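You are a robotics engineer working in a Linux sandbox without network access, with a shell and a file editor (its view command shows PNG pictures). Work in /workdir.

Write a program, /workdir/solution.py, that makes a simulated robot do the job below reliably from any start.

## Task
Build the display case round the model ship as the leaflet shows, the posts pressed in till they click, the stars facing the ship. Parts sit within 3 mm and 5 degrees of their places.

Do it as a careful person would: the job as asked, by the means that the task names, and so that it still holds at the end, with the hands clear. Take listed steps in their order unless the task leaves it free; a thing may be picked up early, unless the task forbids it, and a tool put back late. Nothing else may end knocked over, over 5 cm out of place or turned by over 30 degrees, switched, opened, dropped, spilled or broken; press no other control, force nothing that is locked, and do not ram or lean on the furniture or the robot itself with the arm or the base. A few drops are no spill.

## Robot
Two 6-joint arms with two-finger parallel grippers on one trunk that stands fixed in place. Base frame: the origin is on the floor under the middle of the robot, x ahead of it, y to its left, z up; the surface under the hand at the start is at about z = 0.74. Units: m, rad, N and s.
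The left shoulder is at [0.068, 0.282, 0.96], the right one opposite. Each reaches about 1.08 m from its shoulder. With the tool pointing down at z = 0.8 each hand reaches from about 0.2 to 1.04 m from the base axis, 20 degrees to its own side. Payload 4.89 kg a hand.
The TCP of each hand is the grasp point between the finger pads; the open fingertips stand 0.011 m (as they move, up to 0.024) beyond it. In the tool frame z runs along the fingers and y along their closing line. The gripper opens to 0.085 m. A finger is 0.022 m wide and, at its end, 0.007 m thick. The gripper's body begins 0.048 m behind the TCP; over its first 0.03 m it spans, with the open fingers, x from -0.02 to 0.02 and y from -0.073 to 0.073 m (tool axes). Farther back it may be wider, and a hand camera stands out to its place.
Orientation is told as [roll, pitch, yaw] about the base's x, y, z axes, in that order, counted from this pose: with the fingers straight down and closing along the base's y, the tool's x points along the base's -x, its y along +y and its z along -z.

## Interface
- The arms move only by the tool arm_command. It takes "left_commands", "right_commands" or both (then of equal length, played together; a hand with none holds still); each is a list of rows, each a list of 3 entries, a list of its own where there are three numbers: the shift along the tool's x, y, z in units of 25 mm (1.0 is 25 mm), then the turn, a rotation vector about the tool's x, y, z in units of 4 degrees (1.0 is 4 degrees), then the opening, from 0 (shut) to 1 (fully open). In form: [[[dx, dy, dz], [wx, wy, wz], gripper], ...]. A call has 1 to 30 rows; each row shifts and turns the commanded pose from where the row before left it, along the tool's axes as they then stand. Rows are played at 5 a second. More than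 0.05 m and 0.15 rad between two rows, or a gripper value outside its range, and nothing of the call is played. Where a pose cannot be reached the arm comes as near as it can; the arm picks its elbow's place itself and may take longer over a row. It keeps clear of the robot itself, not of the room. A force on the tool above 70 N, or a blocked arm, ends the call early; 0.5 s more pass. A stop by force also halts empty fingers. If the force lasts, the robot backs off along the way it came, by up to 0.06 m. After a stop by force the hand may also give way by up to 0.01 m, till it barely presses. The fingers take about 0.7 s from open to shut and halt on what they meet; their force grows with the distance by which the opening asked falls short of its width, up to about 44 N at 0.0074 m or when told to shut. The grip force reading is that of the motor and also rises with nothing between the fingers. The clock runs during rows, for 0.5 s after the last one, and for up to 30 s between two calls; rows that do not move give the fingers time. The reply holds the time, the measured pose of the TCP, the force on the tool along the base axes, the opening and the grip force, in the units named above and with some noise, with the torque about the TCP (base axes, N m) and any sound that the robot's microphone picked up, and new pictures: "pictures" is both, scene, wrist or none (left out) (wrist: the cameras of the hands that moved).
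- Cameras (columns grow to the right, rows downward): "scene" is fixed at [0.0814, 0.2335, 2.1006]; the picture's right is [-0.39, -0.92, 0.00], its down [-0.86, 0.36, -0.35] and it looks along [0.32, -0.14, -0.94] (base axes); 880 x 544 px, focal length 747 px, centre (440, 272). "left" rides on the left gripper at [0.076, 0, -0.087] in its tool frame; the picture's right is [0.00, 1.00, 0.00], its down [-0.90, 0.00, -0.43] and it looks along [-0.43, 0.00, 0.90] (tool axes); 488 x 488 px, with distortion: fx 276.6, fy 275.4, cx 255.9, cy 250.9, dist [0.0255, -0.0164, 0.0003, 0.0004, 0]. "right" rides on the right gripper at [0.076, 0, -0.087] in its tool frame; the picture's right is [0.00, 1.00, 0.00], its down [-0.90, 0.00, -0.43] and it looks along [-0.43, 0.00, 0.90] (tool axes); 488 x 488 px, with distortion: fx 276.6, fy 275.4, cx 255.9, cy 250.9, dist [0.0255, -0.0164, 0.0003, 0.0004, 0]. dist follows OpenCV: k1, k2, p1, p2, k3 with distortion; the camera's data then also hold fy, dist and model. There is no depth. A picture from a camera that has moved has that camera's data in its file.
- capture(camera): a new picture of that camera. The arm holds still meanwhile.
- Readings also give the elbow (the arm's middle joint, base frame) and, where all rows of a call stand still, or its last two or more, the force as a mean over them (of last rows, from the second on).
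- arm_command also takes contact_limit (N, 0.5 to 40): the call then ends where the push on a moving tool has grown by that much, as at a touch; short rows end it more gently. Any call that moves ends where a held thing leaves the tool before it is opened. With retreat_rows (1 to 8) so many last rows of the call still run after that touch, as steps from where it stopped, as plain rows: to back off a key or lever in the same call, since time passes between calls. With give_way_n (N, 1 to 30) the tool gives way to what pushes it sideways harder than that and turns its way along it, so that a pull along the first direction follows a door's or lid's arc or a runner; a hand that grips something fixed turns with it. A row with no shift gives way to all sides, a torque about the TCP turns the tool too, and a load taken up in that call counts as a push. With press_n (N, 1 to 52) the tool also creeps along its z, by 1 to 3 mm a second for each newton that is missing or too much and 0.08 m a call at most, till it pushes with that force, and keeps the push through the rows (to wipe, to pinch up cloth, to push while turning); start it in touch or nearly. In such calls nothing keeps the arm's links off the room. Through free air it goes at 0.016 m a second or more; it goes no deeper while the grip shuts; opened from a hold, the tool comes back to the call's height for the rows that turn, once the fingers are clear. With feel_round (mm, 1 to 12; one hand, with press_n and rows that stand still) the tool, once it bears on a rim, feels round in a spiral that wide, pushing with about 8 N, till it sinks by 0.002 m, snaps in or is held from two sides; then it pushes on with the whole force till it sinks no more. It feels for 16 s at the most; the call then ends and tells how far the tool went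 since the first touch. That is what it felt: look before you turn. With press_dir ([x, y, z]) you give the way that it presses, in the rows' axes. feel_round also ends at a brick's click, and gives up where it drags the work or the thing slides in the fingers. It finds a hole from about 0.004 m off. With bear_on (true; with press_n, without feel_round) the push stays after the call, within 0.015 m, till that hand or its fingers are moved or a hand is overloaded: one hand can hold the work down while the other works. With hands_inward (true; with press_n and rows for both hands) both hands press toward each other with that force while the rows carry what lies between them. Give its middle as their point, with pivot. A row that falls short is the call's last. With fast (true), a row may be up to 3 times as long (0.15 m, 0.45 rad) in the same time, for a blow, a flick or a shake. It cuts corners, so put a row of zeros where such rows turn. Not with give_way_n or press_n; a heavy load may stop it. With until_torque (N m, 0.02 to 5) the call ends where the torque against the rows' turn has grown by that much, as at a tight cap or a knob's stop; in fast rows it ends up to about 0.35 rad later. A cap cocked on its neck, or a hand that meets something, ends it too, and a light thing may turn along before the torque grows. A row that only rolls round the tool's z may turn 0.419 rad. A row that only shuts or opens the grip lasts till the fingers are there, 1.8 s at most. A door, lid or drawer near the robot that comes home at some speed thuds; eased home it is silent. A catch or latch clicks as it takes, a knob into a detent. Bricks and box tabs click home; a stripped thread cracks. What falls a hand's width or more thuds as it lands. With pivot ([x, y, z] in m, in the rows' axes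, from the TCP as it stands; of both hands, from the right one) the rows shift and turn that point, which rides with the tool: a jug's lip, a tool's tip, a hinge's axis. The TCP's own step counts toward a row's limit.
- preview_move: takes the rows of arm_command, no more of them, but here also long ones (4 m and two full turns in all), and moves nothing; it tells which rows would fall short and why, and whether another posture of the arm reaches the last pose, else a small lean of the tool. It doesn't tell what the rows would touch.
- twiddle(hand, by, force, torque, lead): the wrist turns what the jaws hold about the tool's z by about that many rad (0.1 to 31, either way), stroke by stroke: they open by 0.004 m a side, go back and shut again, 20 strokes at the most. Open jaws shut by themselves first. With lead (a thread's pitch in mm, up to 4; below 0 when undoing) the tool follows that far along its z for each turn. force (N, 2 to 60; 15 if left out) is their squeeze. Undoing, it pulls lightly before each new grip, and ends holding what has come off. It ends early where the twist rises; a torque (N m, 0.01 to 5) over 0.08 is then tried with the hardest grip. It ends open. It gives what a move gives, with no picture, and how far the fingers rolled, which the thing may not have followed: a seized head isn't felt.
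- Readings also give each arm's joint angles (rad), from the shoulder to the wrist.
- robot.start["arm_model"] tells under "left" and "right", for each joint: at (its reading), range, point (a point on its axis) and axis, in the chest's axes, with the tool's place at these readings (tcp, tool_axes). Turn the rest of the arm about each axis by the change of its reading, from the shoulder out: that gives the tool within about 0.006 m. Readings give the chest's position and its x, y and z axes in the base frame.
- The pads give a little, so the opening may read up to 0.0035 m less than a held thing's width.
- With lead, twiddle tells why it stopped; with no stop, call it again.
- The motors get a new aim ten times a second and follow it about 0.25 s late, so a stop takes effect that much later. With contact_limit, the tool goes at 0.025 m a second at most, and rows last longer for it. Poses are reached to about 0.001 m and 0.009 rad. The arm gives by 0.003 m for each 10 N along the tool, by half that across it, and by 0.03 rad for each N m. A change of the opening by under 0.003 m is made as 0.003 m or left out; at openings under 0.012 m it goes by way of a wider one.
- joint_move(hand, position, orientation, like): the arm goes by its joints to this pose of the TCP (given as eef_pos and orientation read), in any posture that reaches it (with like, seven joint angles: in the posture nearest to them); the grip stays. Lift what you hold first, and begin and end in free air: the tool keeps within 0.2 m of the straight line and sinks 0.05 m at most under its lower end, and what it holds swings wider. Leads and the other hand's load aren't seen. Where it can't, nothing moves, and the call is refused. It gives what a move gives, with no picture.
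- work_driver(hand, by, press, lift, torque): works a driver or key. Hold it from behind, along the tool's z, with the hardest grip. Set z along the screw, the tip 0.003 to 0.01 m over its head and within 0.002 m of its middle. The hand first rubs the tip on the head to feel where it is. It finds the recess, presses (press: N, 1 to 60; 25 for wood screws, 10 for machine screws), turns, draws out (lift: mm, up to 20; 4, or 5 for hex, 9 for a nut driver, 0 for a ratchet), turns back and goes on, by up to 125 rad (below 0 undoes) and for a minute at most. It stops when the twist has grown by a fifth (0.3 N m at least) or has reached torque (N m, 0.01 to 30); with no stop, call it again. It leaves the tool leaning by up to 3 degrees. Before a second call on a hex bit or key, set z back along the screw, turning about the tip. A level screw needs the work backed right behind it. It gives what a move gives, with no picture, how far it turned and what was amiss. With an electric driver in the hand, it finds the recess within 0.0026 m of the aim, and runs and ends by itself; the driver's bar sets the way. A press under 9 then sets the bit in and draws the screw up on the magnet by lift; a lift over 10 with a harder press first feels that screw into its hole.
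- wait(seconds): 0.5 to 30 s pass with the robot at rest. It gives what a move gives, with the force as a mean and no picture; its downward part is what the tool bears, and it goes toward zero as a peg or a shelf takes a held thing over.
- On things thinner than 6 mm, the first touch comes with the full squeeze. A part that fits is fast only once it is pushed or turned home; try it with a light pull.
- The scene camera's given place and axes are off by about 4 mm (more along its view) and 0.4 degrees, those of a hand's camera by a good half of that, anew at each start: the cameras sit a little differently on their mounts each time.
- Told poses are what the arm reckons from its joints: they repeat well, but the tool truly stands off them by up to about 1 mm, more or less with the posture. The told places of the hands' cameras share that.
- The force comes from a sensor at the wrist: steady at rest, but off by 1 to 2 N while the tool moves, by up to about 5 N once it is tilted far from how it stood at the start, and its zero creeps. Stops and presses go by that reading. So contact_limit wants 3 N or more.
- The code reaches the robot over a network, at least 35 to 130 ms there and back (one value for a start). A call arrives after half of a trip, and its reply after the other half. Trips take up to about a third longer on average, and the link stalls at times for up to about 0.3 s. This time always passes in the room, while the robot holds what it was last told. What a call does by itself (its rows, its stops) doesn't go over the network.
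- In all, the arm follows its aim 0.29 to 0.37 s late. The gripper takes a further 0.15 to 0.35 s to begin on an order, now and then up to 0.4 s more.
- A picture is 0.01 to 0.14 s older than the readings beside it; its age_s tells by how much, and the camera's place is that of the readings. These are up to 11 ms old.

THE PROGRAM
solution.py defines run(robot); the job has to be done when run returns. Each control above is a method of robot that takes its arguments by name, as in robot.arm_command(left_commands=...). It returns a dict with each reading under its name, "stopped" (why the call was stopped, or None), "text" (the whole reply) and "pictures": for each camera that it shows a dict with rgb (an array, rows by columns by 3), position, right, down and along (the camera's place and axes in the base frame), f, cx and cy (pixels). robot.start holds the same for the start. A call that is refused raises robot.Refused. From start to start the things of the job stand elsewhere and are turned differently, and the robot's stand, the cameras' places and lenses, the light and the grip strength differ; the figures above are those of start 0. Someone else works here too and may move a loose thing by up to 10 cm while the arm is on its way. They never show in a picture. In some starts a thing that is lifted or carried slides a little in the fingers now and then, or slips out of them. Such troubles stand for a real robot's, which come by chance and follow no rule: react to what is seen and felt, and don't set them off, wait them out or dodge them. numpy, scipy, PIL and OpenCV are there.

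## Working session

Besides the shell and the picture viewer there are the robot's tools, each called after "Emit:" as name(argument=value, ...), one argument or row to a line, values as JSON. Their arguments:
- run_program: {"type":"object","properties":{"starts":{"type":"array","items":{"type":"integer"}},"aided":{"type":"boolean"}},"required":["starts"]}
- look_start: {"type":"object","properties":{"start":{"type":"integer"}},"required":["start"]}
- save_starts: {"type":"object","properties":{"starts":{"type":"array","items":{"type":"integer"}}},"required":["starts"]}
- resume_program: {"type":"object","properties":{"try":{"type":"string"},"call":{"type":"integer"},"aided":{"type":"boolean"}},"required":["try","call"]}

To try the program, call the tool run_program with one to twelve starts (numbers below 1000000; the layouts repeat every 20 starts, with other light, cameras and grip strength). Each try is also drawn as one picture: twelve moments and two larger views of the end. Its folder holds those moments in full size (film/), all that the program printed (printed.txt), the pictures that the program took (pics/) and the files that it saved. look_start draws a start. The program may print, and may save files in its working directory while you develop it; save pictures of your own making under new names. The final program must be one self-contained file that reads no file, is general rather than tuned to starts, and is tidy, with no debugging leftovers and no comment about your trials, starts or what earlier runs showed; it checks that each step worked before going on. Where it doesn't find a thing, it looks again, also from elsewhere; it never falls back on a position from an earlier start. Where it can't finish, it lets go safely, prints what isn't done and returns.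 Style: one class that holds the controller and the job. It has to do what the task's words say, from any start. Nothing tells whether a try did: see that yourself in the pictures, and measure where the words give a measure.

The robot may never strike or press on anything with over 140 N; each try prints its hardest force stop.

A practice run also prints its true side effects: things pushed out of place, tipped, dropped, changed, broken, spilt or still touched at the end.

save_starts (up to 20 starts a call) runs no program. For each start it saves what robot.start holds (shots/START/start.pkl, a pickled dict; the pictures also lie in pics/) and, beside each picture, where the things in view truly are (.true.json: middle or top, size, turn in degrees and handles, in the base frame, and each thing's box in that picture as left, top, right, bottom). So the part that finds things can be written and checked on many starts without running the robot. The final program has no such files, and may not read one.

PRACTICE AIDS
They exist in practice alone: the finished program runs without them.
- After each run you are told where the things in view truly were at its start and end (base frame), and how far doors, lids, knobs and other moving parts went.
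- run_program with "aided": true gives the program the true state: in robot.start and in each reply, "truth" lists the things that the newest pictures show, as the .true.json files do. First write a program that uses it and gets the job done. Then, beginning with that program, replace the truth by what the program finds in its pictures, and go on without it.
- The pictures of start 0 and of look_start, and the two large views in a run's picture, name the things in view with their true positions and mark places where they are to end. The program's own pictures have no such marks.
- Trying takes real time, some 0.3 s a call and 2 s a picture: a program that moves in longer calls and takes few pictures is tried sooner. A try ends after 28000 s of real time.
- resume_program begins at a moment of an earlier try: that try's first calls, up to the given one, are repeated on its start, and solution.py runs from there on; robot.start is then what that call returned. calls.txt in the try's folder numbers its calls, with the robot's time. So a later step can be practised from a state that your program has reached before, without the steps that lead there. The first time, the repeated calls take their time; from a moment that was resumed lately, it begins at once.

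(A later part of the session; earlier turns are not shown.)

```bash
cd /workdir/dev; cat src/50_job.py; cat w_log.py w_run.py; cat build.sh; cat off.py
```

```text
    # ----- The job -----

    def place_of(self, name):
        return self.at['plinth'] @ PARTS[name]['place']

    def grasps(self, name):
        """Tool poses on a part, the plainest first. The ship may be taken either way round, and farther forward
        and with a lean where the wall or the arm's reach asks for that."""
        T, grasp = self.at[name], PARTS[name]['grasp']
        if name != 'ship':
            return [T @ grasp]
        tips = pose(z=fingertips(PARTS[name]['width']))
        choices = []
        for (x, z), turn, pitch, roll in itertools.product(((0, 0), (-13, 0), (-13, 3), (-28, -6)), (0, 180),
                                                           range(-40, 41, 8), range(-24, 25, 6)):
            tool = (T @ pose(x * MM, 0, z * MM) @ grasp @ tips @ pose(pitch=pitch * DEG, roll=roll * DEG) @ inv(tips)
                    @ pose(yaw=turn * DEG))
            choices.append((3 * abs(roll) + abs(pitch) + abs(x) / 4 + abs(z) + 3 * abs(lean_and_yaw(tool)[1]), tool))
        return [tool for _, tool in sorted(choices, key=lambda choice: choice[0])]

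    def plan_grasp(self, name):
        """The first grasp that the arm reaches with the hand clear of all things, also at the part's place."""
        part = PARTS[name]
        for tool in self.grasps(name):
            placing = self.place_of(name) @ inv(self.at[name]) @ tool
            poses = [tool, shifted(tool, z=0.04), *(tool @ pose(*look) for look in part['looks']), placing]
            if (self.is_clear([tool, tool @ pose(z=-0.02), placing], part['opening'], 0.5 * MM)
                    and self.in_reach(self.hand, poses, check_way=False)):
                return tool
        raise RuntimeError(f'no way to take the {name}')

    def fetch(self, name):
        part, views = PARTS[name], []
        for look in part['looks']:
            self.travel(self.plan_grasp(name) @ pose(*look))
            self.set_opening(part['opening'])
            views.append(self.look())
            self.locate(name, views)
        tool = self.plan_grasp(name)
        self.travel(tool @ pose(z=-0.05))
        self.settle_on(tool @ pose(z=-0.045), STILL)
        if self.move(self.aim[self.hand] @ pose(z=0.045), stride=0.005, touch=5):
            self.move(self.aim[self.hand] @ pose(z=-0.03))
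            raise RuntimeError(f'the fingers met something on the way to the {name}')
        self.set_opening(0.0)
        if not 0.6 < self.width() / part['width'] < 1.6:
            self.set_opening(part['opening'])
            raise RuntimeError(f'the fingers did not close on the {name}')
        plain = inv(tool) @ self.at[name]
        if name == 'ship':  # the pads turn it square to them
            plain = step(np.r_[STILL, np.cross(plain[:3, 1], [0, np.sign(plain[1, 1]), 0])]) @ plain
            plain[1, 3] = 0
        self.grasp = step(twist_of(inv(self.tool()) @ tool) * [1, 0, 1, 0, 1, 0]) @ plain
        self.held, self.origin[name], self.misses = name, self.at.pop(name), 0
        self.rise(0.02, stride=0.008)

    def holding_at(self, T, height):
        """The tool's pose with the held part at a height over a pose."""
        return shifted(T, z=height) @ inv(self.grasp)

    def follow_load(self, view):
        """Fits the held part anew; it may have slid in the fingers."""
        name, pads = self.held, self.tool() @ pose(z=0.018)
        if PARTS[name]['slide']:
            fits = [self.fit_thing(name, shifted(self.held_pose(), z=-drop * MM), [view], PARTS[name]['slide'], pads)
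                    for drop in range(-6, 31, 3)]
            T, support = max(fits, key=lambda fit: fit[1])
            if support > 0.5:
                self.grasp = inv(self.tool()) @ T

    def lower_into(self, T):
        """Lowers the held part into a pose by touch; if it stops short, feels round or lifts it again."""
        part = PARTS[self.held]
        foot = apply(self.grasp, [0, 0, part['shape']['low'][2]])
        self.settle_on(self.holding_at(T, part['depth'] + 0.005), foot)
        self.rise(-part['depth'] - 0.01, stride=0.003, touch=5)
        if self.held_pose()[2, 3] - T[2, 3] > part['slack'] and self.misses:
            self.press(8, rows=2, feel_round=3)
        if self.held_pose()[2, 3] - T[2, 3] > part['slack']:
            self.misses += 1
            self.rise(part['depth'] + 0.01, stride=0.01)
            raise RuntimeError(f'the {self.held} did not go in')

    def let_go(self, T):
        name = self.held
        self.ease()
        self.held, self.at[name] = None, T
        self.set_opening(PARTS[name]['opening'])
        self.move(self.aim[self.hand] @ pose(z=-0.05), stride=0.015)

    def seat(self, name):
        """Brings the held part over its place, looks how both stand, and puts it in; tells whether it is home."""
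        part = PARTS[name]
        if name == 'ship' and norm((self.held_pose() - self.at['plinth'])[:2, 3]) > 0.25:
            forecourt = shifted(self.place_of(name), *(self.at['board'] @ FORECOURT - self.place_of(name))[:3, 3])
            self.travel(self.holding_at(forecourt, 0.025), ROUND_THE_RACKS)
        self.travel(self.holding_at(self.place_of(name), part['depth'] + HOVER))
        view = self.look()
        self.follow_load(view)
        self.follow_plinth(view, name)
        self.clicked = False
        place = self.place_of(name)
        self.lower_into(place)
        for force in part['forces'][:4]:
            if not self.clicked and self.held_pose()[2, 3] > place[2, 3] - 0.003:
                self.press(force)
        home = self.clicked if name in POSTS else abs(self.held_pose()[2, 3] - place[2, 3]) < 1.5 * MM
        self.let_go(place)
        return home

    def push_home(self, name):
        """Pushes on the top of a part with the fingertips, and so feels whether it is down."""
        part = PARTS[name]
        top = self.place_of(name) @ pose(*part['top']) @ pose(z=fingertips(part['gap']))
        tool = top @ pose(yaw=lean_and_yaw(self.tool())[1] - yaw_of(top)) @ DOWN
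        self.travel(shifted(tool, z=0.02))
        self.set_opening(part['gap'])
        self.settle_on(shifted(tool, z=0.014), [0, 0, 0.02])
        touched = self.rise(-0.02, stride=0.003, touch=4)
        for force in part['forces']:
            if touched and not self.clicked:
                self.press(force)
        height = self.tool()[2, 3] - tool[2, 3]
        self.rise(0.045, stride=0.01)
        self.set_opening(part['opening'])
        if not self.clicked and abs(height) > 1.5 * MM:
            raise RuntimeError(f'the {name} stands {height / MM:.0f} mm over its place')

    def is_in(self, name):
        """Whether a part has gone into its place, though maybe not yet all the way down."""
        error = twist_of(inv(self.place_of(name)) @ self.at[name])
        return norm(error[:2]) < 0.004 and abs(error[2]) < PARTS[name]['slack'] and norm(error[3:]) < 5 * DEG

    def install(self, name):
        for lost in sorted(self.lost):
            self.find_again(lost)
        self.use(PARTS[name]['hand'])
        if not self.held and not self.is_in(name):
            self.fetch(name)
        if not (self.held and self.seat(name)):
            self.push_home(name)
        view = self.look()
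        self.follow_plinth(view, name)
        if not self.clicked:
            self.locate(name, [view])
            if not self.is_in(name):
                raise RuntimeError(f'the {name} is not in its place')
        self.at[name] = self.place_of(name)
        self.done.append(name)

    def persist(self, action, *arguments):
        """Tries a step till it works; tells whether it did."""
        for _ in range(ATTEMPTS):
            try:
                action(*arguments)
                return True
            except (RuntimeError, self.robot.Refused) as trouble:
                print(f"{self.reading['t']:.0f} s: {trouble}")
        return False

    def withdraw(self):
        self.travel(PARKED[self.hand])

    def build(self):
        if self.persist(self.survey):
            all(self.persist(self.install, name) for name in PARTS)
        self.persist(self.withdraw)
        undone = [name for name in PARTS if name not in self.done]
        print('Not done: ' + ', '.join(undone) if undone else 'The display case is built.')


def run(robot):
    CaseBuilder(robot).build()
import pickle, time, traceback
class Logged(CaseBuilder):
    def __init__(s, robot):
        s.n = 0; s.truth = {}; s.tag = 'v'
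        super().__init__(robot); s.note(robot.start)
    def note(s, r):
        for t in r.get('truth', []): t['seen'] = s.n
        new = r.get('truth', [])
        for n in {t['name'] for t in new}:
            L = s.truth.setdefault(n, []); mx = {'corner post': 4, 'short clear panel': 2}.get(n, 1); N = [t for t in new if t['name'] == n]
            for t in N:
                if len(L) < mx and all(norm(np.subtract(o['centre'], t['centre'])) > 0.02 for o in L): L.append(dict(t))
            free, used = set(range(len(L))), set()
            for d, i, j in sorted((norm(np.subtract(o['centre'], t['centre'])), i, j) for i, o in enumerate(L) for j, t in enumerate(N)):
                if i in free and j not in used: free.remove(i); used.add(j); L[i].update(N[j])
    def view_of(s, camera, picture):
        v = super().view_of(camera, picture); s.n += 1; v['n'] = s.n
        d = {k: x for k, x in v.items() if k not in ('rgb', 'screens', 'green', 'red', 'blue', 'warm')}
        d.update(rgb=picture['rgb'], mount=dict(s.mount), at=dict(s.at), held=s.held, grasp=s.grasp, hand=s.hand, width=s.width(camera) if camera in HANDS else 0,
                 truth=[dict(t) for L in s.truth.values() for t in L], t=s.reading['t'])
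        pickle.dump(d, open(f'{s.tag}{s.n:03d}.pkl', 'wb')); return v
class Tap:
    def __init__(s, robot): s.robot = robot; s.owner = None; s.calls = 0
    def __getattr__(s, k):
        f = getattr(s.robot, k)
        if k in ('start', 'Refused'): return f
        def g(**kw):
            r = f(**kw); s.calls += 1
            if s.owner: s.owner.note(r)
            return r
        return g
TN = {'ship': 'model ship', 'post': 'corner post', 'cover': 'clear cover'}
def tname(name):
    return TN.get(PARTS[name]['kind']) or {'starry panel': name, 'front panel': 'long clear panel'}.get(name, 'short clear panel')
def F(a): return '[' + ' '.join(f'{x:.1f}' for x in np.ravel(a)) + ']'
def TW(T): return F(twist_of(T) / np.repeat([MM, DEG], 3))
class Stop(Exception): pass
class Dev(Logged):
    rel = None; tobj = None; LOG = None
    def say(s, *a):
        if s.LOG is None: s.LOG = open('log.txt', 'w')
        print(f"{s.reading['t']:6.1f} c{s.robot.calls} v{s.n}", *a, file=s.LOG, flush=True)
    def centre(s, name, T):
        sh = SHAPES[name]; return apply(shifted(T, z=-s.level[s.hand]), (sh['low'] + sh['high']) / 2)
    def true_of(s, name, T):
        L = s.truth.get(tname(name)); c = s.centre(name, T)
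        return min(L, key=lambda t: norm(c - t['centre'])) if L else None
    def err(s, name, T):
        t = s.true_of(name, T)
        if not t: return ''
        per = {'ship': 360, 'post': 90}.get(PARTS[name]['kind'], 180); y = yaw_of(T) / DEG - t['yaw'] - (180 if name == 'ship' else 90)
        return f"err {F((s.centre(name, T) - t['centre']) / MM)} yaw {(y + per / 2) % per - per / 2:.1f} tilt {np.arccos(min(T[2, 2], 1)) / DEG:.1f}/{t['tilt']}"
    def fit(s, group, guess, views, spread, *a, **k):
        T, q = super().fit(group, guess, views, spread, *a, **k); s.lastq = q; return T, q
    def command(s, rows, **o):
        try: return super().command(rows, **o)
        finally:
            r = s.reading
            if r.get('heard') or (r['stopped'] and 'as was asked' not in r['stopped']): s.say('  heard', r.get('heard'), r['stopped'], 'tcp', F(s.tool()[:3, 3] / MM))
            if s.held and s.truth:
                if s.tobj is None: s.tobj = s.true_of(s.held, s.held_pose()); s.rel = None
                t = s.tobj; rel = np.r_[apply(inv(shifted(s.tool(), z=-s.level[s.hand])), t['centre']) / MM, t['tilt'] - np.arccos(min(s.held_pose()[2, 2], 1)) / DEG]
                if t['seen'] == s.n:
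                    if s.rel is not None and np.abs(rel - s.rel).max() > 1.8: s.say('  **SLIDE', s.held, F(rel - s.rel), 'z', F(s.tool()[2, 3] / MM), o); s.rel = rel
                    if s.rel is None: s.rel = rel
            else: s.tobj = None
    def calibrate(s, hand):
        M = s.mount[hand]; v = super().calibrate(hand); s.say('calibrated', hand, 'q %.2f' % s.lastq, 'level', F(s.level[hand] / MM), 'plinth', F((s.at['plinth'][:3, 3] - [0, 0, s.level[hand]]) / MM), 'mount', TW(inv(M) @ s.mount[hand])); return v
    def sort_panels(s, views):
        super().sort_panels(views); s.say('panels', [(round(apply(inv(s.at['board']), s.at[n][:3, 3])[0] / MM), round(yaw_of(s.at[n]) / DEG)) for n in PANELS])
    def locate(s, name, views):
        G = s.at[name]
        try: super().locate(name, views)
        finally: s.say('locate', name, 'q %.2f' % s.support([(SHAPES[name], HERE)], s.at[name], views, s.screens(name)), 'moved', TW(inv(G) @ s.at[name]), s.err(name, s.at[name]))
    def fetch(s, name):
        super().fetch(name); l, y = lean_and_yaw(s.tool()); s.say('fetched', name, 'w', F(s.width() / MM), 'F', s.reading[s.hand + '_gripper_force'], 'lean', F(l[:2] / DEG), 'yaw', F(y / DEG), s.err(name, s.held_pose()))
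    def follow_plinth(s, view, name):
        G = s.place_of(name)
        try: super().follow_plinth(view, name)
        finally: s.say('plinth q %.2f' % s.lastq, 'moved', TW(inv(G) @ s.place_of(name)))
    def follow_load(s, view):
        G = s.grasp; super().follow_load(view)
        s.say('in hand q %.2f' % s.support([(SHAPES[s.held], HERE)], s.held_pose(), [view], s.screens(s.held)), 'slid', F((s.grasp - G)[:3, 3] / MM), s.err(s.held, s.held_pose()))
    def lower_into(s, T):
        super().lower_into(T); s.say('lowered', TW(inv(T) @ s.held_pose()), 'F', s.reading[s.hand + '_wrist_force'])
    def find_again(s, name):
        if name in PARTS:
            s.robot.wait(seconds=1); s.say('LOST', name, [(t['centre'], t['yaw'], t['tilt']) for t in s.truth[tname(name)]])
        if name != 'ship': raise Stop()
        super().find_again(name)
    def press(s, force, *a, **k):
        super().press(force, *a, **k); s.say('press', force, k or '', F(s.tool()[:3, 3] / MM), s.reading[s.hand + '_wrist_force'], s.clicked)
    def let_go(s, T):
        s.say('let go', TW(inv(T) @ s.held_pose())); super().let_go(T)
    def persist(s, action, *a):
        def act(*a):
            s.say('==', action.__name__, *a)
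            try: action(*a)
            except (RuntimeError, s.robot.Refused) as e: s.say('!!', e); raise
        return super().persist(act, *a)
def run(robot):
    tap = Tap(robot); c = Dev(tap); tap.owner = c
    try: c.build()
    except Stop: c.rise(0.03); c.set_opening(0.085); c.look(); c.look('scene')
#!/bin/bash
# usage: build.sh [dev tail files...]  -> solution.py ; always also dev/prog.py (plain)
cd /workdir
python3 - "$@" <<'P'
import sys,glob
parts=[open(f).read().rstrip('\n') for f in sorted(glob.glob('dev/src/*.py'))]
src='\n\n'.join(parts)+'\n'
open('dev/prog.py','w').write(src)
if sys.argv[1:]!=['-']:
    open('solution.py','w').write(src+''.join('\n\n'+open(f).read() for f in sys.argv[1:]))
P
# offline helpers on logged views
import sys; sys.path.insert(0,'/workdir/dev')
import pickle, glob, numpy as np, cv2
from prog import *
from geo import save, grid, gam
def load(p): return pickle.load(open(p,'rb'))
def builder(s):
    class R:
        start=load(f'/workdir/shots/{s%20}/start.pkl')
    return CaseBuilder(R)
def getview(c,path,state=True):
    d=load(path) if isinstance(path,str) else path; v=dict(d,rgb=d['rgb'].astype(np.float32),screens=[])
    if d['camera'] in HANDS: v['screens']=[(gripper_model(round(d['width']/MM),False),d['carrier'])]
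    if 'green' not in v:
        r, g, b = np.log(cv2.GaussianBlur(v['rgb'], (0, 0), 0.7) + 10).transpose(2, 0, 1)
        v.update(green=np.minimum(g - r - 0.15, g - b + 0.15) / 0.15, red=(r - np.maximum(g, b) - 0.7) / 0.4, blue=(b - np.maximum(r, g) - 0.28) / 0.25, warm=r - b)
    if state:
        c.mount=dict(d['mount']); c.at=dict(d['at']); c.held=d['held']; c.grasp=d['grasp']; c.hand=d['hand']
        if d['camera'] in HANDS:
            T=d['carrier']; c.reading=dict(c.reading); h=d['camera']
            c.reading[h+'_eef_pos']=T[:3,3]; c.reading[h+'_orientation']=Rotation.from_matrix((T@DOWN)[:3,:3]).as_euler('xyz'); c.reading[h+'_grip_width']=d['width']
    return v
def tr(v,name): return [t for t in v['truth'] if t['name']==name]
def fmt(a): return ' '.join(f'{x:6.1f}' for x in a)
def tw(T): return twist_of(T)/np.repeat([MM,DEG],3)
def overlay(c,v,items,f=2,g=0.7,screens=(),crop=None):
    im=cv2.resize(gam(v['rgb'],g),None,fx=f,fy=f,interpolation=cv2.INTER_CUBIC); allp=[]
    P=lambda p:tuple(np.rint(((p+0.5)*f-0.5)*16).astype(int))
    for shape,T in items:
        e=c.edges(v,shape,T,[*items,*screens],T,4)
        if e is None: continue
        miss,h=c.peaks(e['sharp'],1.0); allp.append(e['uv'])
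        for uv,t,m,hh in zip(e['uv'],e['tangent'],miss,h):
            col=(0,255,0) if abs(m)<0.5 and hh>.5 else (255,255,0) if abs(m)<1.1 and hh>.5 else (255,0,255)
            cv2.line(im,P(uv-0.45*t),P(uv+0.45*t),col,1,cv2.LINE_AA,4)
    if crop:
        p=np.concatenate(allp) if allp else np.array([[244,244]]); m=(p.min(0)+p.max(0))/2*f; M=np.float32([[1,0,crop[0]/2-m[0]],[0,1,crop[1]/2-m[1]]]).round()
        im=cv2.warpAffine(im,M,crop)
    return np.ascontiguousarray(im[::-1,::-1]) if v['camera']!='scene' else im
def sdir(s): return sorted(glob.glob(f'/workdir/runs/*_start{s}'))[-1]

def old(c,path):
    """a view of the first aided batch"""
    d=load(path); last=d['last']; c.reading=last
    h='scene' if 'dist' not in d else min(HANDS,key=lambda h:norm(np.subtract(last[h+'_eef_pos'],d['position'])))
    if h in HANDS: c.hand=h
    v=c.view_of(h,d); v['truth']=d['truth']; v['told']=inv(v['carrier'])@c.told_camera(d); return v
```

Emit:
run_program(
  starts=[43,44,47,48,52,55,57,59,62,65,66,70],
  aided=true,
)

```text
start 43: the program ran to its end; ended at 603 s after 328 calls; force stops 0; side effects: none; picture: runs/012_start43/film.png
truly, at the start (base frame, m): model ship middle [0.631, 0.439, 0.761], turned 156.0 degrees; short clear panel middle [0.553, 0.225, 0.794], turned -90.0 degrees; short clear panel middle [0.603, 0.225, 0.794], turned -90.0 degrees; long clear panel middle [0.653, 0.225, 0.794], turned -90.0 degrees; starry panel middle [0.703, 0.225, 0.794], turned -90.0 degrees; clear cover middle [0.678, -0.25, 0.772], turned -90.0 degrees; corner post middle [0.528, -0.165, 0.808], turned -90.0 degrees; corner post middle [0.528, -0.225, 0.808], turned -90.0 degrees; corner post middle [0.528, -0.285, 0.808], turned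 -90.0 degrees; corner post middle [0.528, -0.345, 0.808], turned -90.0 degrees; black plinth middle [0.623, 0.0, 0.774], turned -90.0 degrees; project board middle [0.628, 0.0, 0.756], turned -90.0 degrees; leaflet middle [0.883, 0.0, 0.873], turned -90.0 degrees
truly, at the end (base frame, m): model ship middle [0.624, -0.007, 0.806], turned -90.0 degrees; short clear panel middle [0.624, 0.087, 0.818], turned 0.0 degrees; short clear panel middle [0.625, -0.086, 0.818], turned 0.0 degrees; long clear panel middle [0.568, 0.0, 0.818], turned -90.0 degrees; starry panel middle [0.68, 0.0, 0.818], turned -90.0 degrees; clear cover middle [0.624, 0.001, 0.877], turned -90.0 degrees; corner post middle [0.68, 0.087, 0.817], turned -90.0 degrees; corner post middle [0.568, 0.086, 0.817], turned -90.0 degrees; corner post middle [0.68, -0.085, 0.817], turned -90.0 degrees; corner post middle [0.568, -0.086, 0.817], turned -90.0 degrees
98 s: the fingers did not close on the ship
103 s: the ship is not where it was
115 s: the ship is not where it was
127 s: the ship is not where it was
144 s: the ship is not where it was
160 s: the ship is not where it was
The display case is built.

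start 44: the program ran to its end; ended at 504 s after 248 calls; force stops 0; side effects: none; picture: runs/012_start44/film.png
truly, at the start (base frame, m): model ship middle [0.824, 0.42, 0.764], turned 102.0 degrees; short clear panel middle [0.653, 0.225, 0.794], turned -90.0 degrees; short clear panel middle [0.703, 0.225, 0.794], turned -90.0 degrees; long clear panel middle [0.753, 0.225, 0.794], turned -90.0 degrees; starry panel middle [0.803, 0.225, 0.794], turned -90.0 degrees; clear cover middle [0.778, -0.25, 0.772], turned -90.0 degrees; corner post middle [0.628, -0.165, 0.808], turned -90.0 degrees; corner post middle [0.628, -0.225, 0.808], turned -90.0 degrees; corner post middle [0.628, -0.285, 0.808], turned -90.0 degrees; corner post middle [0.628, -0.345, 0.808], turned -90.0 degrees; black plinth middle [0.723, 0.0, 0.774], turned -90.0 degrees
truly, at the end (base frame, m): model ship middle [0.723, -0.008, 0.806], turned -91.0 degrees; short clear panel middle [0.723, -0.086, 0.818], turned -1.0 degrees; short clear panel middle [0.725, 0.086, 0.818], turned -1.0 degrees; long clear panel middle [0.667, 0.0, 0.818], turned -91.0 degrees; starry panel middle [0.78, -0.001, 0.818], turned -91.0 degrees; clear cover middle [0.724, 0.0, 0.877], turned -91.0 degrees; corner post middle [0.78, 0.085, 0.817], turned -91.0 degrees; corner post middle [0.668, 0.087, 0.817], turned -91.0 degrees; corner post middle [0.778, -0.087, 0.817], turned -91.0 degrees; corner post middle [0.666, -0.085, 0.817], turned -91.0 degrees
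The display case is built.

start 47: the program ran to its end; ended at 517 s after 270 calls; force stops 0; side effects: none; picture: runs/012_start47/film.png
truly, at the start (base frame, m): model ship middle [0.622, 0.092, 0.764], turned -134.0 degrees; short clear panel middle [0.703, 0.225, 0.794], turned -90.0 degrees; short clear panel middle [0.753, 0.225, 0.794], turned -90.0 degrees; long clear panel middle [0.803, 0.225, 0.794], turned -90.0 degrees; starry panel middle [0.853, 0.225, 0.794], turned -90.0 degrees; clear cover middle [0.828, -0.25, 0.772], turned -90.0 degrees; corner post middle [0.678, -0.165, 0.808], turned -90.0 degrees; corner post middle [0.678, -0.225, 0.808], turned -90.0 degrees; corner post middle [0.678, -0.285, 0.808], turned -90.0 degrees; corner post middle [0.678, -0.345, 0.808], turned -90.0 degrees; black plinth middle [0.773, 0.0, 0.774], turned -90.0 degrees; project board middle [0.778, 0.0, 0.756], turned -90.0 degrees
truly, at the end (base frame, m): model ship middle [0.773, -0.008, 0.806], turned -90.0 degrees; short clear panel middle [0.772, 0.086, 0.818], turned 0.0 degrees; short clear panel middle [0.773, -0.085, 0.818], turned 0.0 degrees; long clear panel middle [0.717, 0.0, 0.818], turned -90.0 degrees; starry panel middle [0.828, 0.0, 0.818], turned -90.0 degrees; clear cover middle [0.773, 0.0, 0.877], turned -90.0 degrees; corner post middle [0.829, 0.086, 0.817], turned -89.0 degrees; corner post middle [0.717, 0.086, 0.817], turned -90.0 degrees; corner post middle [0.829, -0.086, 0.817], turned -90.0 degrees; corner post middle [0.717, -0.086, 0.817], turned -90.0 degrees
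191 s: the front left post did not go in
The display case is built.

start 48: the program ran to its end; ended at 543 s after 298 calls; force stops 0; side effects: none; picture: runs/012_start48/film.png
truly, at the start (base frame, m): model ship middle [0.683, 0.43, 0.764], turned 69.0 degrees; short clear panel middle [0.603, 0.225, 0.794], turned -90.0 degrees; short clear panel middle [0.653, 0.225, 0.794], turned -90.0 degrees; long clear panel middle [0.703, 0.225, 0.794], turned -90.0 degrees; starry panel middle [0.753, 0.225, 0.794], turned -90.0 degrees; clear cover middle [0.728, -0.25, 0.772], turned -90.0 degrees; corner post middle [0.578, -0.165, 0.808], turned -90.0 degrees; corner post middle [0.578, -0.225, 0.808], turned -90.0 degrees; corner post middle [0.578, -0.285, 0.808], turned -90.0 degrees; corner post middle [0.578, -0.345, 0.808], turned -90.0 degrees; black plinth middle [0.673, 0.0, 0.774], turned -90.0 degrees; project board middle [0.678, 0.0, 0.756], turned -90.0 degrees; leaflet middle [0.933, 0.0, 0.873], turned -90.0 degrees
truly, at the end (base frame, m): model ship middle [0.675, -0.006, 0.806], turned -91.0 degrees; short clear panel middle [0.674, -0.085, 0.818], turned -1.0 degrees; short clear panel middle [0.677, 0.088, 0.818], turned -1.0 degrees; long clear panel middle [0.62, 0.003, 0.818], turned -91.0 degrees; starry panel middle [0.731, 0.001, 0.818], turned -91.0 degrees; clear cover middle [0.676, 0.002, 0.877], turned -91.0 degrees; corner post middle [0.733, 0.087, 0.817], turned -91.0 degrees; corner post middle [0.621, 0.088, 0.817], turned -92.0 degrees; corner post middle [0.73, -0.085, 0.817], turned -91.0 degrees; corner post middle [0.618, -0.083, 0.817], turned -91.0 degrees
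429 s: the left panel is not in its place
The display case is built.

start 52: the program ran to its end; ended at 550 s after 295 calls; force stops 0; side effects: none; picture: runs/012_start52/film.png
truly, at the start (base frame, m): model ship middle [0.97, 0.466, 0.755], turned -4.0 degrees; short clear panel middle [0.703, 0.225, 0.794], turned -90.0 degrees; short clear panel middle [0.753, 0.225, 0.794], turned -90.0 degrees; long clear panel middle [0.803, 0.225, 0.794], turned -90.0 degrees; starry panel middle [0.853, 0.225, 0.794], turned -90.0 degrees; clear cover middle [0.828, -0.25, 0.772], turned -90.0 degrees; corner post middle [0.678, -0.165, 0.808], turned -90.0 degrees; corner post middle [0.678, -0.225, 0.808], turned -90.0 degrees; corner post middle [0.678, -0.285, 0.808], turned -90.0 degrees; corner post middle [0.678, -0.345, 0.808], turned -90.0 degrees; black plinth middle [0.773, 0.0, 0.774], turned -90.0 degrees; project board middle [0.778, 0.0, 0.756], turned -90.0 degrees
truly, at the end (base frame, m): model ship middle [0.772, -0.009, 0.806], turned -90.0 degrees; short clear panel middle [0.773, 0.086, 0.818], turned 0.0 degrees; short clear panel middle [0.772, -0.086, 0.818], turned 0.0 degrees; long clear panel middle [0.716, -0.001, 0.818], turned -90.0 degrees; starry panel middle [0.828, -0.001, 0.818], turned -90.0 degrees; clear cover middle [0.773, 0.0, 0.877], turned -90.0 degrees; corner post middle [0.829, 0.085, 0.817], turned -90.0 degrees; corner post middle [0.717, 0.086, 0.817], turned -90.0 degrees; corner post middle [0.828, -0.087, 0.817], turned -90.0 degrees; corner post middle [0.716, -0.086, 0.817], turned -90.0 degrees
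87 s: the ship is not where it was
477 s: the front panel is not in its place
The display case is built.

start 55: the program ran to its end; ended at 491 s after 261 calls; force stops 0; side effects: none; picture: runs/012_start55/film.png
truly, at the start (base frame, m): model ship middle [0.666, 0.428, 0.763], turned -77.0 degrees; short clear panel middle [0.603, 0.225, 0.794], turned -90.0 degrees; short clear panel middle [0.653, 0.225, 0.794], turned -90.0 degrees; long clear panel middle [0.703, 0.225, 0.794], turned -90.0 degrees; starry panel middle [0.753, 0.225, 0.794], turned -90.0 degrees; clear cover middle [0.728, -0.25, 0.772], turned -90.0 degrees; corner post middle [0.578, -0.165, 0.808], turned -90.0 degrees; corner post middle [0.578, -0.225, 0.808], turned -90.0 degrees; corner post middle [0.578, -0.285, 0.808], turned -90.0 degrees; corner post middle [0.578, -0.345, 0.808], turned -90.0 degrees; black plinth middle [0.673, 0.0, 0.774], turned -90.0 degrees; project board middle [0.678, 0.0, 0.756], turned -90.0 degrees
truly, at the end (base frame, m): model ship middle [0.675, -0.009, 0.806], turned -90.0 degrees; short clear panel middle [0.675, 0.086, 0.818], turned -1.0 degrees; short clear panel middle [0.674, -0.086, 0.818], turned 0.0 degrees; long clear panel middle [0.619, 0.0, 0.818], turned -90.0 degrees; starry panel middle [0.731, -0.001, 0.818], turned -90.0 degrees; clear cover middle [0.675, 0.0, 0.877], turned -90.0 degrees; corner post middle [0.731, 0.085, 0.817], turned -90.0 degrees; corner post middle [0.619, 0.086, 0.817], turned -90.0 degrees; corner post middle [0.73, -0.087, 0.817], turned -90.0 degrees; corner post middle [0.618, -0.086, 0.817], turned -90.0 degrees
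151 s: the back left post did not go in
201 s: the front left post did not go in
The display case is built.

start 57: the program ran to its end; ended at 519 s after 272 calls; force stops 0; side effects: none; picture: runs/012_start57/film.png
truly, at the start (base frame, m): model ship middle [0.595, 0.454, 0.76], turned -175.0 degrees; short clear panel middle [0.553, 0.225, 0.794], turned -90.0 degrees; short clear panel middle [0.603, 0.225, 0.794], turned -90.0 degrees; long clear panel middle [0.653, 0.225, 0.794], turned -90.0 degrees; starry panel middle [0.703, 0.225, 0.794], turned -90.0 degrees; clear cover middle [0.678, -0.25, 0.772], turned -90.0 degrees; corner post middle [0.528, -0.165, 0.808], turned -90.0 degrees; corner post middle [0.528, -0.225, 0.808], turned -90.0 degrees; corner post middle [0.528, -0.285, 0.808], turned -90.0 degrees; corner post middle [0.528, -0.345, 0.808], turned -90.0 degrees; black plinth middle [0.623, 0.0, 0.774], turned -90.0 degrees; project board middle [0.628, 0.0, 0.756], turned -90.0 degrees; leaflet middle [0.883, 0.0, 0.873], turned -90.0 degrees
truly, at the end (base frame, m): model ship middle [0.621, -0.005, 0.806], turned -91.0 degrees; short clear panel middle [0.62, -0.083, 0.818], turned -1.0 degrees; short clear panel middle [0.623, 0.089, 0.818], turned -2.0 degrees; long clear panel middle [0.566, 0.004, 0.818], turned -91.0 degrees; starry panel middle [0.677, 0.001, 0.818], turned -92.0 degrees; clear cover middle [0.622, 0.003, 0.877], turned -92.0 degrees; corner post middle [0.68, 0.087, 0.817], turned -91.0 degrees; corner post middle [0.568, 0.09, 0.817], turned -91.0 degrees; corner post middle [0.675, -0.085, 0.817], turned -91.0 degrees; corner post middle [0.563, -0.082, 0.817], turned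 -91.0 degrees
111 s: the ship did not go in
The display case is built.

start 59: the program ran to its end; ended at 583 s after 292 calls; force stops 0; side effects: case side a is still touched; picture: runs/012_start59/film.png
truly, at the start (base frame, m): model ship middle [0.694, 0.433, 0.763], turned -48.0 degrees; short clear panel middle [0.553, 0.225, 0.794], turned -90.0 degrees; short clear panel middle [0.603, 0.225, 0.794], turned -90.0 degrees; long clear panel middle [0.653, 0.225, 0.794], turned -90.0 degrees; starry panel middle [0.703, 0.225, 0.794], turned -90.0 degrees; clear cover middle [0.678, -0.25, 0.772], turned -90.0 degrees; corner post middle [0.528, -0.165, 0.808], turned -90.0 degrees; corner post middle [0.528, -0.225, 0.808], turned -90.0 degrees; corner post middle [0.528, -0.285, 0.808], turned -90.0 degrees; corner post middle [0.528, -0.345, 0.808], turned -90.0 degrees; black plinth middle [0.623, 0.0, 0.774], turned -90.0 degrees; project board middle [0.628, 0.0, 0.756], turned -90.0 degrees; leaflet middle [0.883, 0.0, 0.873], turned -90.0 degrees
truly, at the end (base frame, m): model ship middle [0.625, -0.007, 0.806], turned -92.0 degrees; short clear panel middle [0.427, 0.329, 0.998], turned 0.0 degrees; short clear panel middle [0.622, -0.084, 0.818], turned -2.0 degrees; long clear panel middle [0.653, 0.225, 0.794], turned -90.0 degrees; starry panel middle [0.681, 0.0, 0.818], turned -92.0 degrees; clear cover middle [0.678, -0.25, 0.772], turned -90.0 degrees; corner post middle [0.683, 0.086, 0.817], turned -92.0 degrees; corner post middle [0.571, 0.089, 0.817], turned -92.0 degrees; corner post middle [0.678, -0.086, 0.817], turned -92.0 degrees; corner post middle [0.566, -0.083, 0.817], turned -92.0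 degrees
444 s: the left panel is not in its place
467 s: the left panel did not go in
488 s: the left panel did not go in
506 s: the left panel did not go in
523 s: the left panel did not go in
542 s: the left panel did not go in
561 s: the left panel did not go in
579 s: the left panel did not go in
Not done: left panel, front panel, cover

start 62: the program ran to its end; ended at 370 s after 195 calls; force stops 0; side effects: none; picture: runs/012_start62/film.png
truly, at the start (base frame, m): model ship middle [0.513, 0.022, 0.755], turned 159.0 degrees; short clear panel middle [0.653, 0.225, 0.794], turned -90.0 degrees; short clear panel middle [0.703, 0.225, 0.794], turned -90.0 degrees; long clear panel middle [0.753, 0.225, 0.794], turned -90.0 degrees; starry panel middle [0.803, 0.225, 0.794], turned -90.0 degrees; clear cover middle [0.778, -0.25, 0.772], turned -90.0 degrees; corner post middle [0.628, -0.165, 0.808], turned -90.0 degrees; corner post middle [0.628, -0.225, 0.808], turned -90.0 degrees; corner post middle [0.628, -0.285, 0.808], turned -90.0 degrees; corner post middle [0.628, -0.345, 0.808], turned -90.0 degrees; black plinth middle [0.723, 0.0, 0.774], turned -90.0 degrees; project board middle [0.728, 0.0, 0.756], turned -90.0 degrees
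truly, at the end (base frame, m): model ship middle [0.724, -0.008, 0.806], turned -91.0 degrees; short clear panel middle [0.653, 0.225, 0.794], turned -90.0 degrees; short clear panel middle [0.703, 0.225, 0.794], turned -90.0 degrees; long clear panel middle [0.752, 0.225, 0.794], turned -90.0 degrees; starry panel middle [0.777, 0.223, 0.808], turned -90.0 degrees; clear cover middle [0.778, -0.25, 0.772], turned -90.0 degrees; corner post middle [0.781, 0.086, 0.817], turned -90.0 degrees; corner post middle [0.669, 0.087, 0.817], turned -90.0 degrees; corner post middle [0.78, -0.086, 0.817], turned -91.0 degrees; corner post middle [0.668, -0.085, 0.817], turned -90.0 degrees; leaflet middle [0.983, 0.0, 0.873], turned -90.0 degrees; black plinth middle [0.724, 0.001, 0.774], turned -90.0 degrees; project board middle [0.728, 0.0, 0.756], turned -90.0 degrees
112 s: the fingers did not close on the ship
115 s: the ship is not where it was
363 s: the starry panel slipped out of the fingers

start 65: the program ran to its end; ended at 523 s after 273 calls; force stops 0; side effects: none; picture: runs/012_start65/film.png
truly, at the start (base frame, m): model ship middle [0.896, 0.464, 0.755], turned 56.0 degrees; short clear panel middle [0.653, 0.225, 0.794], turned -90.0 degrees; short clear panel middle [0.703, 0.225, 0.794], turned -90.0 degrees; long clear panel middle [0.753, 0.225, 0.794], turned -90.0 degrees; starry panel middle [0.803, 0.225, 0.794], turned -90.0 degrees; clear cover middle [0.778, -0.25, 0.772], turned -90.0 degrees; corner post middle [0.628, -0.165, 0.808], turned -90.0 degrees; corner post middle [0.628, -0.225, 0.808], turned -90.0 degrees; corner post middle [0.628, -0.285, 0.808], turned -90.0 degrees; corner post middle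 [0.628, -0.345, 0.808], turned -90.0 degrees; black plinth middle [0.723, 0.0, 0.774], turned -90.0 degrees; project board middle [0.728, 0.0, 0.756], turned -90.0 degrees; leaflet middle [0.983, 0.0, 0.873], turned -90.0 degrees
truly, at the end (base frame, m): model ship middle [0.723, -0.008, 0.806], turned -90.0 degrees; short clear panel middle [0.723, 0.086, 0.818], turned 0.0 degrees; short clear panel middle [0.723, -0.086, 0.818], turned 1.0 degrees; long clear panel middle [0.667, 0.0, 0.818], turned -90.0 degrees; starry panel middle [0.78, 0.0, 0.818], turned -90.0 degrees; clear cover middle [0.778, -0.249, 0.772], turned -90.0 degrees; corner post middle [0.779, 0.086, 0.817], turned -90.0 degrees; corner post middle [0.667, 0.086, 0.817], turned -90.0 degrees; corner post middle [0.78, -0.086, 0.817], turned -90.0 degrees; corner post middle [0.668, -0.086, 0.817], turned -90.0 degrees; black plinth middle [0.723, 0.0, 0.774], turned -90.0 degrees; project board middle [0.728, 0.0, 0.756], turned -90.0 degrees; leaflet middle [0.983, 0.0, 0.873], turned -90.0 degrees
113 s: the ship slipped out of the fingers
316 s: the front right post did not go in
517 s: the cover slipped out of the fingers

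start 66: the program ran to its end; ended at 609 s after 305 calls; force stops 0; side effects: case side a is still touched; picture: runs/012_start66/film.png
truly, at the start (base frame, m): model ship middle [0.628, 0.311, 0.764], turned 152.0 degrees; short clear panel middle [0.703, 0.225, 0.794], turned -90.0 degrees; short clear panel middle [0.753, 0.225, 0.794], turned -90.0 degrees; long clear panel middle [0.803, 0.225, 0.794], turned -90.0 degrees; starry panel middle [0.853, 0.225, 0.794], turned -90.0 degrees; clear cover middle [0.828, -0.25, 0.772], turned -90.0 degrees; corner post middle [0.678, -0.165, 0.808], turned -90.0 degrees; corner post middle [0.678, -0.225, 0.808], turned -90.0 degrees; corner post middle [0.678, -0.285, 0.808], turned -90.0 degrees; corner post middle [0.678, -0.345, 0.808], turned -90.0 degrees; black plinth middle [0.773, 0.0, 0.774], turned -90.0 degrees; project board middle [0.778, 0.0, 0.756], turned -90.0 degrees
truly, at the end (base frame, m): model ship middle [0.779, -0.006, 0.806], turned -93.0 degrees; short clear panel middle [0.428, 0.33, 1.002], turned 0.0 degrees; short clear panel middle [0.777, -0.084, 0.818], turned -2.0 degrees; long clear panel middle [0.803, 0.225, 0.794], turned -90.0 degrees; starry panel middle [0.836, -0.001, 0.818], turned -92.0 degrees; clear cover middle [0.828, -0.25, 0.772], turned -90.0 degrees; corner post middle [0.839, 0.085, 0.817], turned -92.0 degrees; corner post middle [0.727, 0.09, 0.817], turned -93.0 degrees; corner post middle [0.832, -0.086, 0.817], turned -93.0 degrees; corner post middle [0.72, -0.082, 0.817], turned -92.0 degrees
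443 s: the left panel is not in its place
477 s: the left panel is not in its place
500 s: the left panel did not go in
521 s: the left panel did not go in
541 s: the left panel did not go in
566 s: the left panel did not go in
583 s: the left panel did not go in
605 s: the left panel did not go in
Not done: left panel, front panel, cover

start 70: the program ran to its end; ended at 585 s after 304 calls; force stops 0; side effects: none; picture: runs/012_start70/film.png
truly, at the start (base frame, m): model ship middle [0.71, 0.365, 0.764], turned 161.0 degrees; short clear panel middle [0.703, 0.225, 0.794], turned -90.0 degrees; short clear panel middle [0.753, 0.225, 0.794], turned -90.0 degrees; long clear panel middle [0.803, 0.225, 0.794], turned -90.0 degrees; starry panel middle [0.853, 0.225, 0.794], turned -90.0 degrees; clear cover middle [0.828, -0.25, 0.772], turned -90.0 degrees; corner post middle [0.678, -0.165, 0.808], turned -90.0 degrees; corner post middle [0.678, -0.225, 0.808], turned -90.0 degrees; corner post middle [0.678, -0.285, 0.808], turned -90.0 degrees; corner post middle [0.678, -0.345, 0.808], turned -90.0 degrees; black plinth middle [0.773, 0.0, 0.774], turned -90.0 degrees; project board middle [0.778, 0.0, 0.756], turned -90.0 degrees
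truly, at the end (base frame, m): model ship middle [0.774, -0.008, 0.806], turned -90.0 degrees; short clear panel middle [0.774, -0.086, 0.818], turned 0.0 degrees; short clear panel middle [0.775, 0.086, 0.818], turned 0.0 degrees; long clear panel middle [0.718, 0.0, 0.818], turned -90.0 degrees; starry panel middle [0.83, 0.0, 0.818], turned -90.0 degrees; clear cover middle [0.774, 0.0, 0.877], turned -90.0 degrees; corner post middle [0.83, 0.086, 0.817], turned -90.0 degrees; corner post middle [0.718, 0.086, 0.817], turned -90.0 degrees; corner post middle [0.83, -0.086, 0.817], turned -90.0 degrees; corner post middle [0.718, -0.086, 0.817], turned -90.0 degrees
105 s: the ship slipped out of the fingers
The display case is built.
```

```bash
cd /workdir/runs; for s in 43 44 47 48 52 55 57 59 62 65 66 70; do echo "#### $s"; grep -E "SLIDE|LOST|!!|heard \[?'?thud|thud" 012_start$s/log.txt | cut -c1-220; done; ls 012_start43 | head -20
```

```text
#### 43
  98.5 c47 v17 !! the fingers did not close on the ship
 102.6 c49 v18 !! the ship is not where it was
 102.6 c50 v18 LOST ship [([0.679, 0.493, 0.755], 154.0, 0)]
 115.0 c57 v21 !! the ship is not where it was
 115.0 c58 v21 LOST ship [([0.679, 0.493, 0.755], 154.0, 0)]
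 127.3 c65 v24 !! the ship is not where it was
 127.3 c66 v24 LOST ship [([0.679, 0.493, 0.755], 154.0, 0)]
 143.7 c75 v28 !! the ship is not where it was
 143.7 c76 v28 LOST ship [([0.679, 0.493, 0.755], 154.0, 0)]
 160.5 c85 v32 !! the ship is not where it was
 160.5 c86 v32 LOST ship [([0.679, 0.493, 0.755], 154.0, 0)]
 260.3 c140 v40   **SLIDE back left post [0.4 -0.6 -4.0 -0.2] z [852.9] {'press_n': 26, 'press_dir': [0.002999995500002025, -0.0019999896666796834, 0.9999935000130415]}
 356.6 c200 v46   **SLIDE back right post [0.9 -0.2 -3.3 0.8] z [853.0] {'press_n': 26, 'press_dir': [0.003999989333341866, 0.0019999826666989334, 0.9999900000273332]}
#### 44
 271.4 c136 v30   **SLIDE front right post [1.2 0.1 -6.2 -0.6] z [847.9] {'press_n': 26, 'press_dir': [0.013999542671148512, -0.0, 0.9999020016006563]}
 426.8 c210 v41   **SLIDE front panel [-0.8 -0.3 4.4 -0.2] z [978.8] {}
#### 47
 190.6 c96 v24 !! the front left post did not go in
#### 48
 428.7 c238 v40 !! the left panel is not in its place
#### 52
  86.8 c37 v16 !! the ship is not where it was
  86.8 c38 v16 LOST ship [([0.97, 0.466, 0.755], -4.0, 0)]
 122.5 c55 v20   **SLIDE ship [0.3 -0.3 0.6 7.6] z [811.8] {}
 355.5 c191 v38   **SLIDE right panel [-1.3 0.8 5.3 0.0] z [970.5] {}
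 367.9 c197 v39   **SLIDE right panel [0.5 -0.2 2.5 0.0] z [861.0] {'contact_limit': 5}
 408.6 c221 v41   **SLIDE left panel [-1.0 -0.3 6.2 -0.0] z [971.0] {}
 477.2 c259 v46 !! the front panel is not in its place
#### 55
 110.1 c51 v18   **SLIDE ship [0.8 -0.5 0.5 1.9] z [863.1] {}
 150.6 c75 v22 !! the back left post did not go in
 201.3 c106 v26 !! the front left post did not go in
#### 57
 101.2 c46 v17   **SLIDE ship [-0.9 -0.5 0.7 8.7] z [812.8] {}
 110.8 c52 v18 !! the ship did not go in
 134.4 c57 v19   **SLIDE ship [0.4 0.5 0.6 -3.1] z [829.3] {'press_n': 8, 'press_dir': [0.01199971200207359, -0.004999619172512669, 0.9999155017900248], 'feel_round': 3}
#### 59
 372.9 c199 v35   **SLIDE right panel [0.2 0.2 3.2 -0.3] z [972.1] {}
 444.4 c235 v40 !! the left panel is not in its place
 467.3 c248 v42 !! the left panel did not go in
 488.5 c255 v43 !! the left panel did not go in
 502.6 c261 v44   **SLIDE left panel [-1.2 0.7 -0.5 2.2] z [935.6] {'press_n': 8, 'press_dir': [0.003999989333341865, 0.001999982666698933, 0.9999900000273332], 'feel_round': 3}
 505.8 c262 v44 !! the left panel did not go in
 523.4 c268 v45 !! the left panel did not go in
 525.2 c269 v45   **SLIDE left panel [0.2 0.1 -0.2 1.9] z [972.5] {}
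 542.3 c277 v46 !! the left panel did not go in
 557.7 c283 v47   **SLIDE left panel [-0.6 -0.1 -0.3 2.5] z [932.1] {'press_n': 8, 'press_dir': [0.004999979166692709, 3.3881317890172014e-21, 0.9999875000260419], 'feel_round': 3}
 560.9 c284 v47 !! the left panel did not go in
 579.3 c291 v48 !! the left panel did not go in
 582.6 c292 v48   **SLIDE left panel [-0.3 -0.5 4.6 -1.8] z [1030.8] {}
#### 62
 111.5 c50 v18 !! the fingers did not close on the ship
 115.1 c52 v19 !! the ship is not where it was
 115.1 c53 v19 LOST ship [([0.487, -0.057, 0.755], 155.0, 0)]
 363.4 c190 v38 !! the starry panel slipped out of the fingers
 363.4 c191 v38 LOST starry panel [([0.777, 0.223, 0.808], -90.0, 37)]
#### 65
 112.6 c47 v17 !! the ship slipped out of the fingers
 112.6 c48 v17 LOST ship [([0.697, 0.434, 0.762], 16.0, 9)]
 227.5 c110 v27   **SLIDE front left post [0.7 -0.2 3.0 -0.1] z [888.1] {}
 315.8 c165 v34 !! the front right post did not go in
 517.2 c268 v49 !! the cover slipped out of the fingers
 517.2 c269 v49 LOST cover [([0.778, -0.249, 0.772], -90.0, 0)]
#### 66
 442.7 c233 v40 !! the left panel is not in its place
 477.2 c251 v43 !! the left panel is not in its place
 500.2 c264 v45 !! the left panel did not go in
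 520.8 c273 v46 !! the left panel did not go in
 537.9 c281 v47   **SLIDE left panel [-0.7 -0.6 -0.8 3.7] z [935.9] {'press_n': 8, 'press_dir': [-0.0019999986666669337, -0.0, 0.9999980000006667], 'feel_round': 3}
 541.3 c282 v47 !! the left panel did not go in
 562.4 c288 v48   **SLIDE left panel [-0.6 -0.1 0.1 2.0] z [932.8] {'press_n': 8, 'press_dir': [-0.0019999986666669333, 3.3881317890172014e-21, 0.9999980000006665], 'feel_round': 3}
 565.6 c289 v48 !! the left panel did not go in
 583.3 c295 v49 !! the left panel did not go in
 601.2 c303 v50   **SLIDE left panel [-0.4 0.8 -1.5 2.6] z [930.4] {'press_n': 8, 'press_dir': [-0.0, 0.003999989333341867, 0.9999920000106666], 'feel_round': 3}
 604.6 c304 v50 !! the left panel did not go in
#### 70
 105.0 c48 v17 !! the ship slipped out of the fingers
 105.0 c49 v17 LOST ship [([0.61, 0.382, 0.762], -179.0, 8)]
 460.9 c242 v42   **SLIDE left panel [0.1 0.9 2.4 0.1] z [975.8] {}
 565.0 c294 v48   **SLIDE cover [0.3 -0.4 3.3 0.0] z [929.9] {}
calls.txt
film
film.png
log.txt
pics
printed.txt
solution.py
v001.pkl
v002.pkl
v003.pkl
v004.pkl
v005.pkl
v006.pkl
v007.pkl
v008.pkl
v009.pkl
v010.pkl
v011.pkl
v012.pkl
v013.pkl
```

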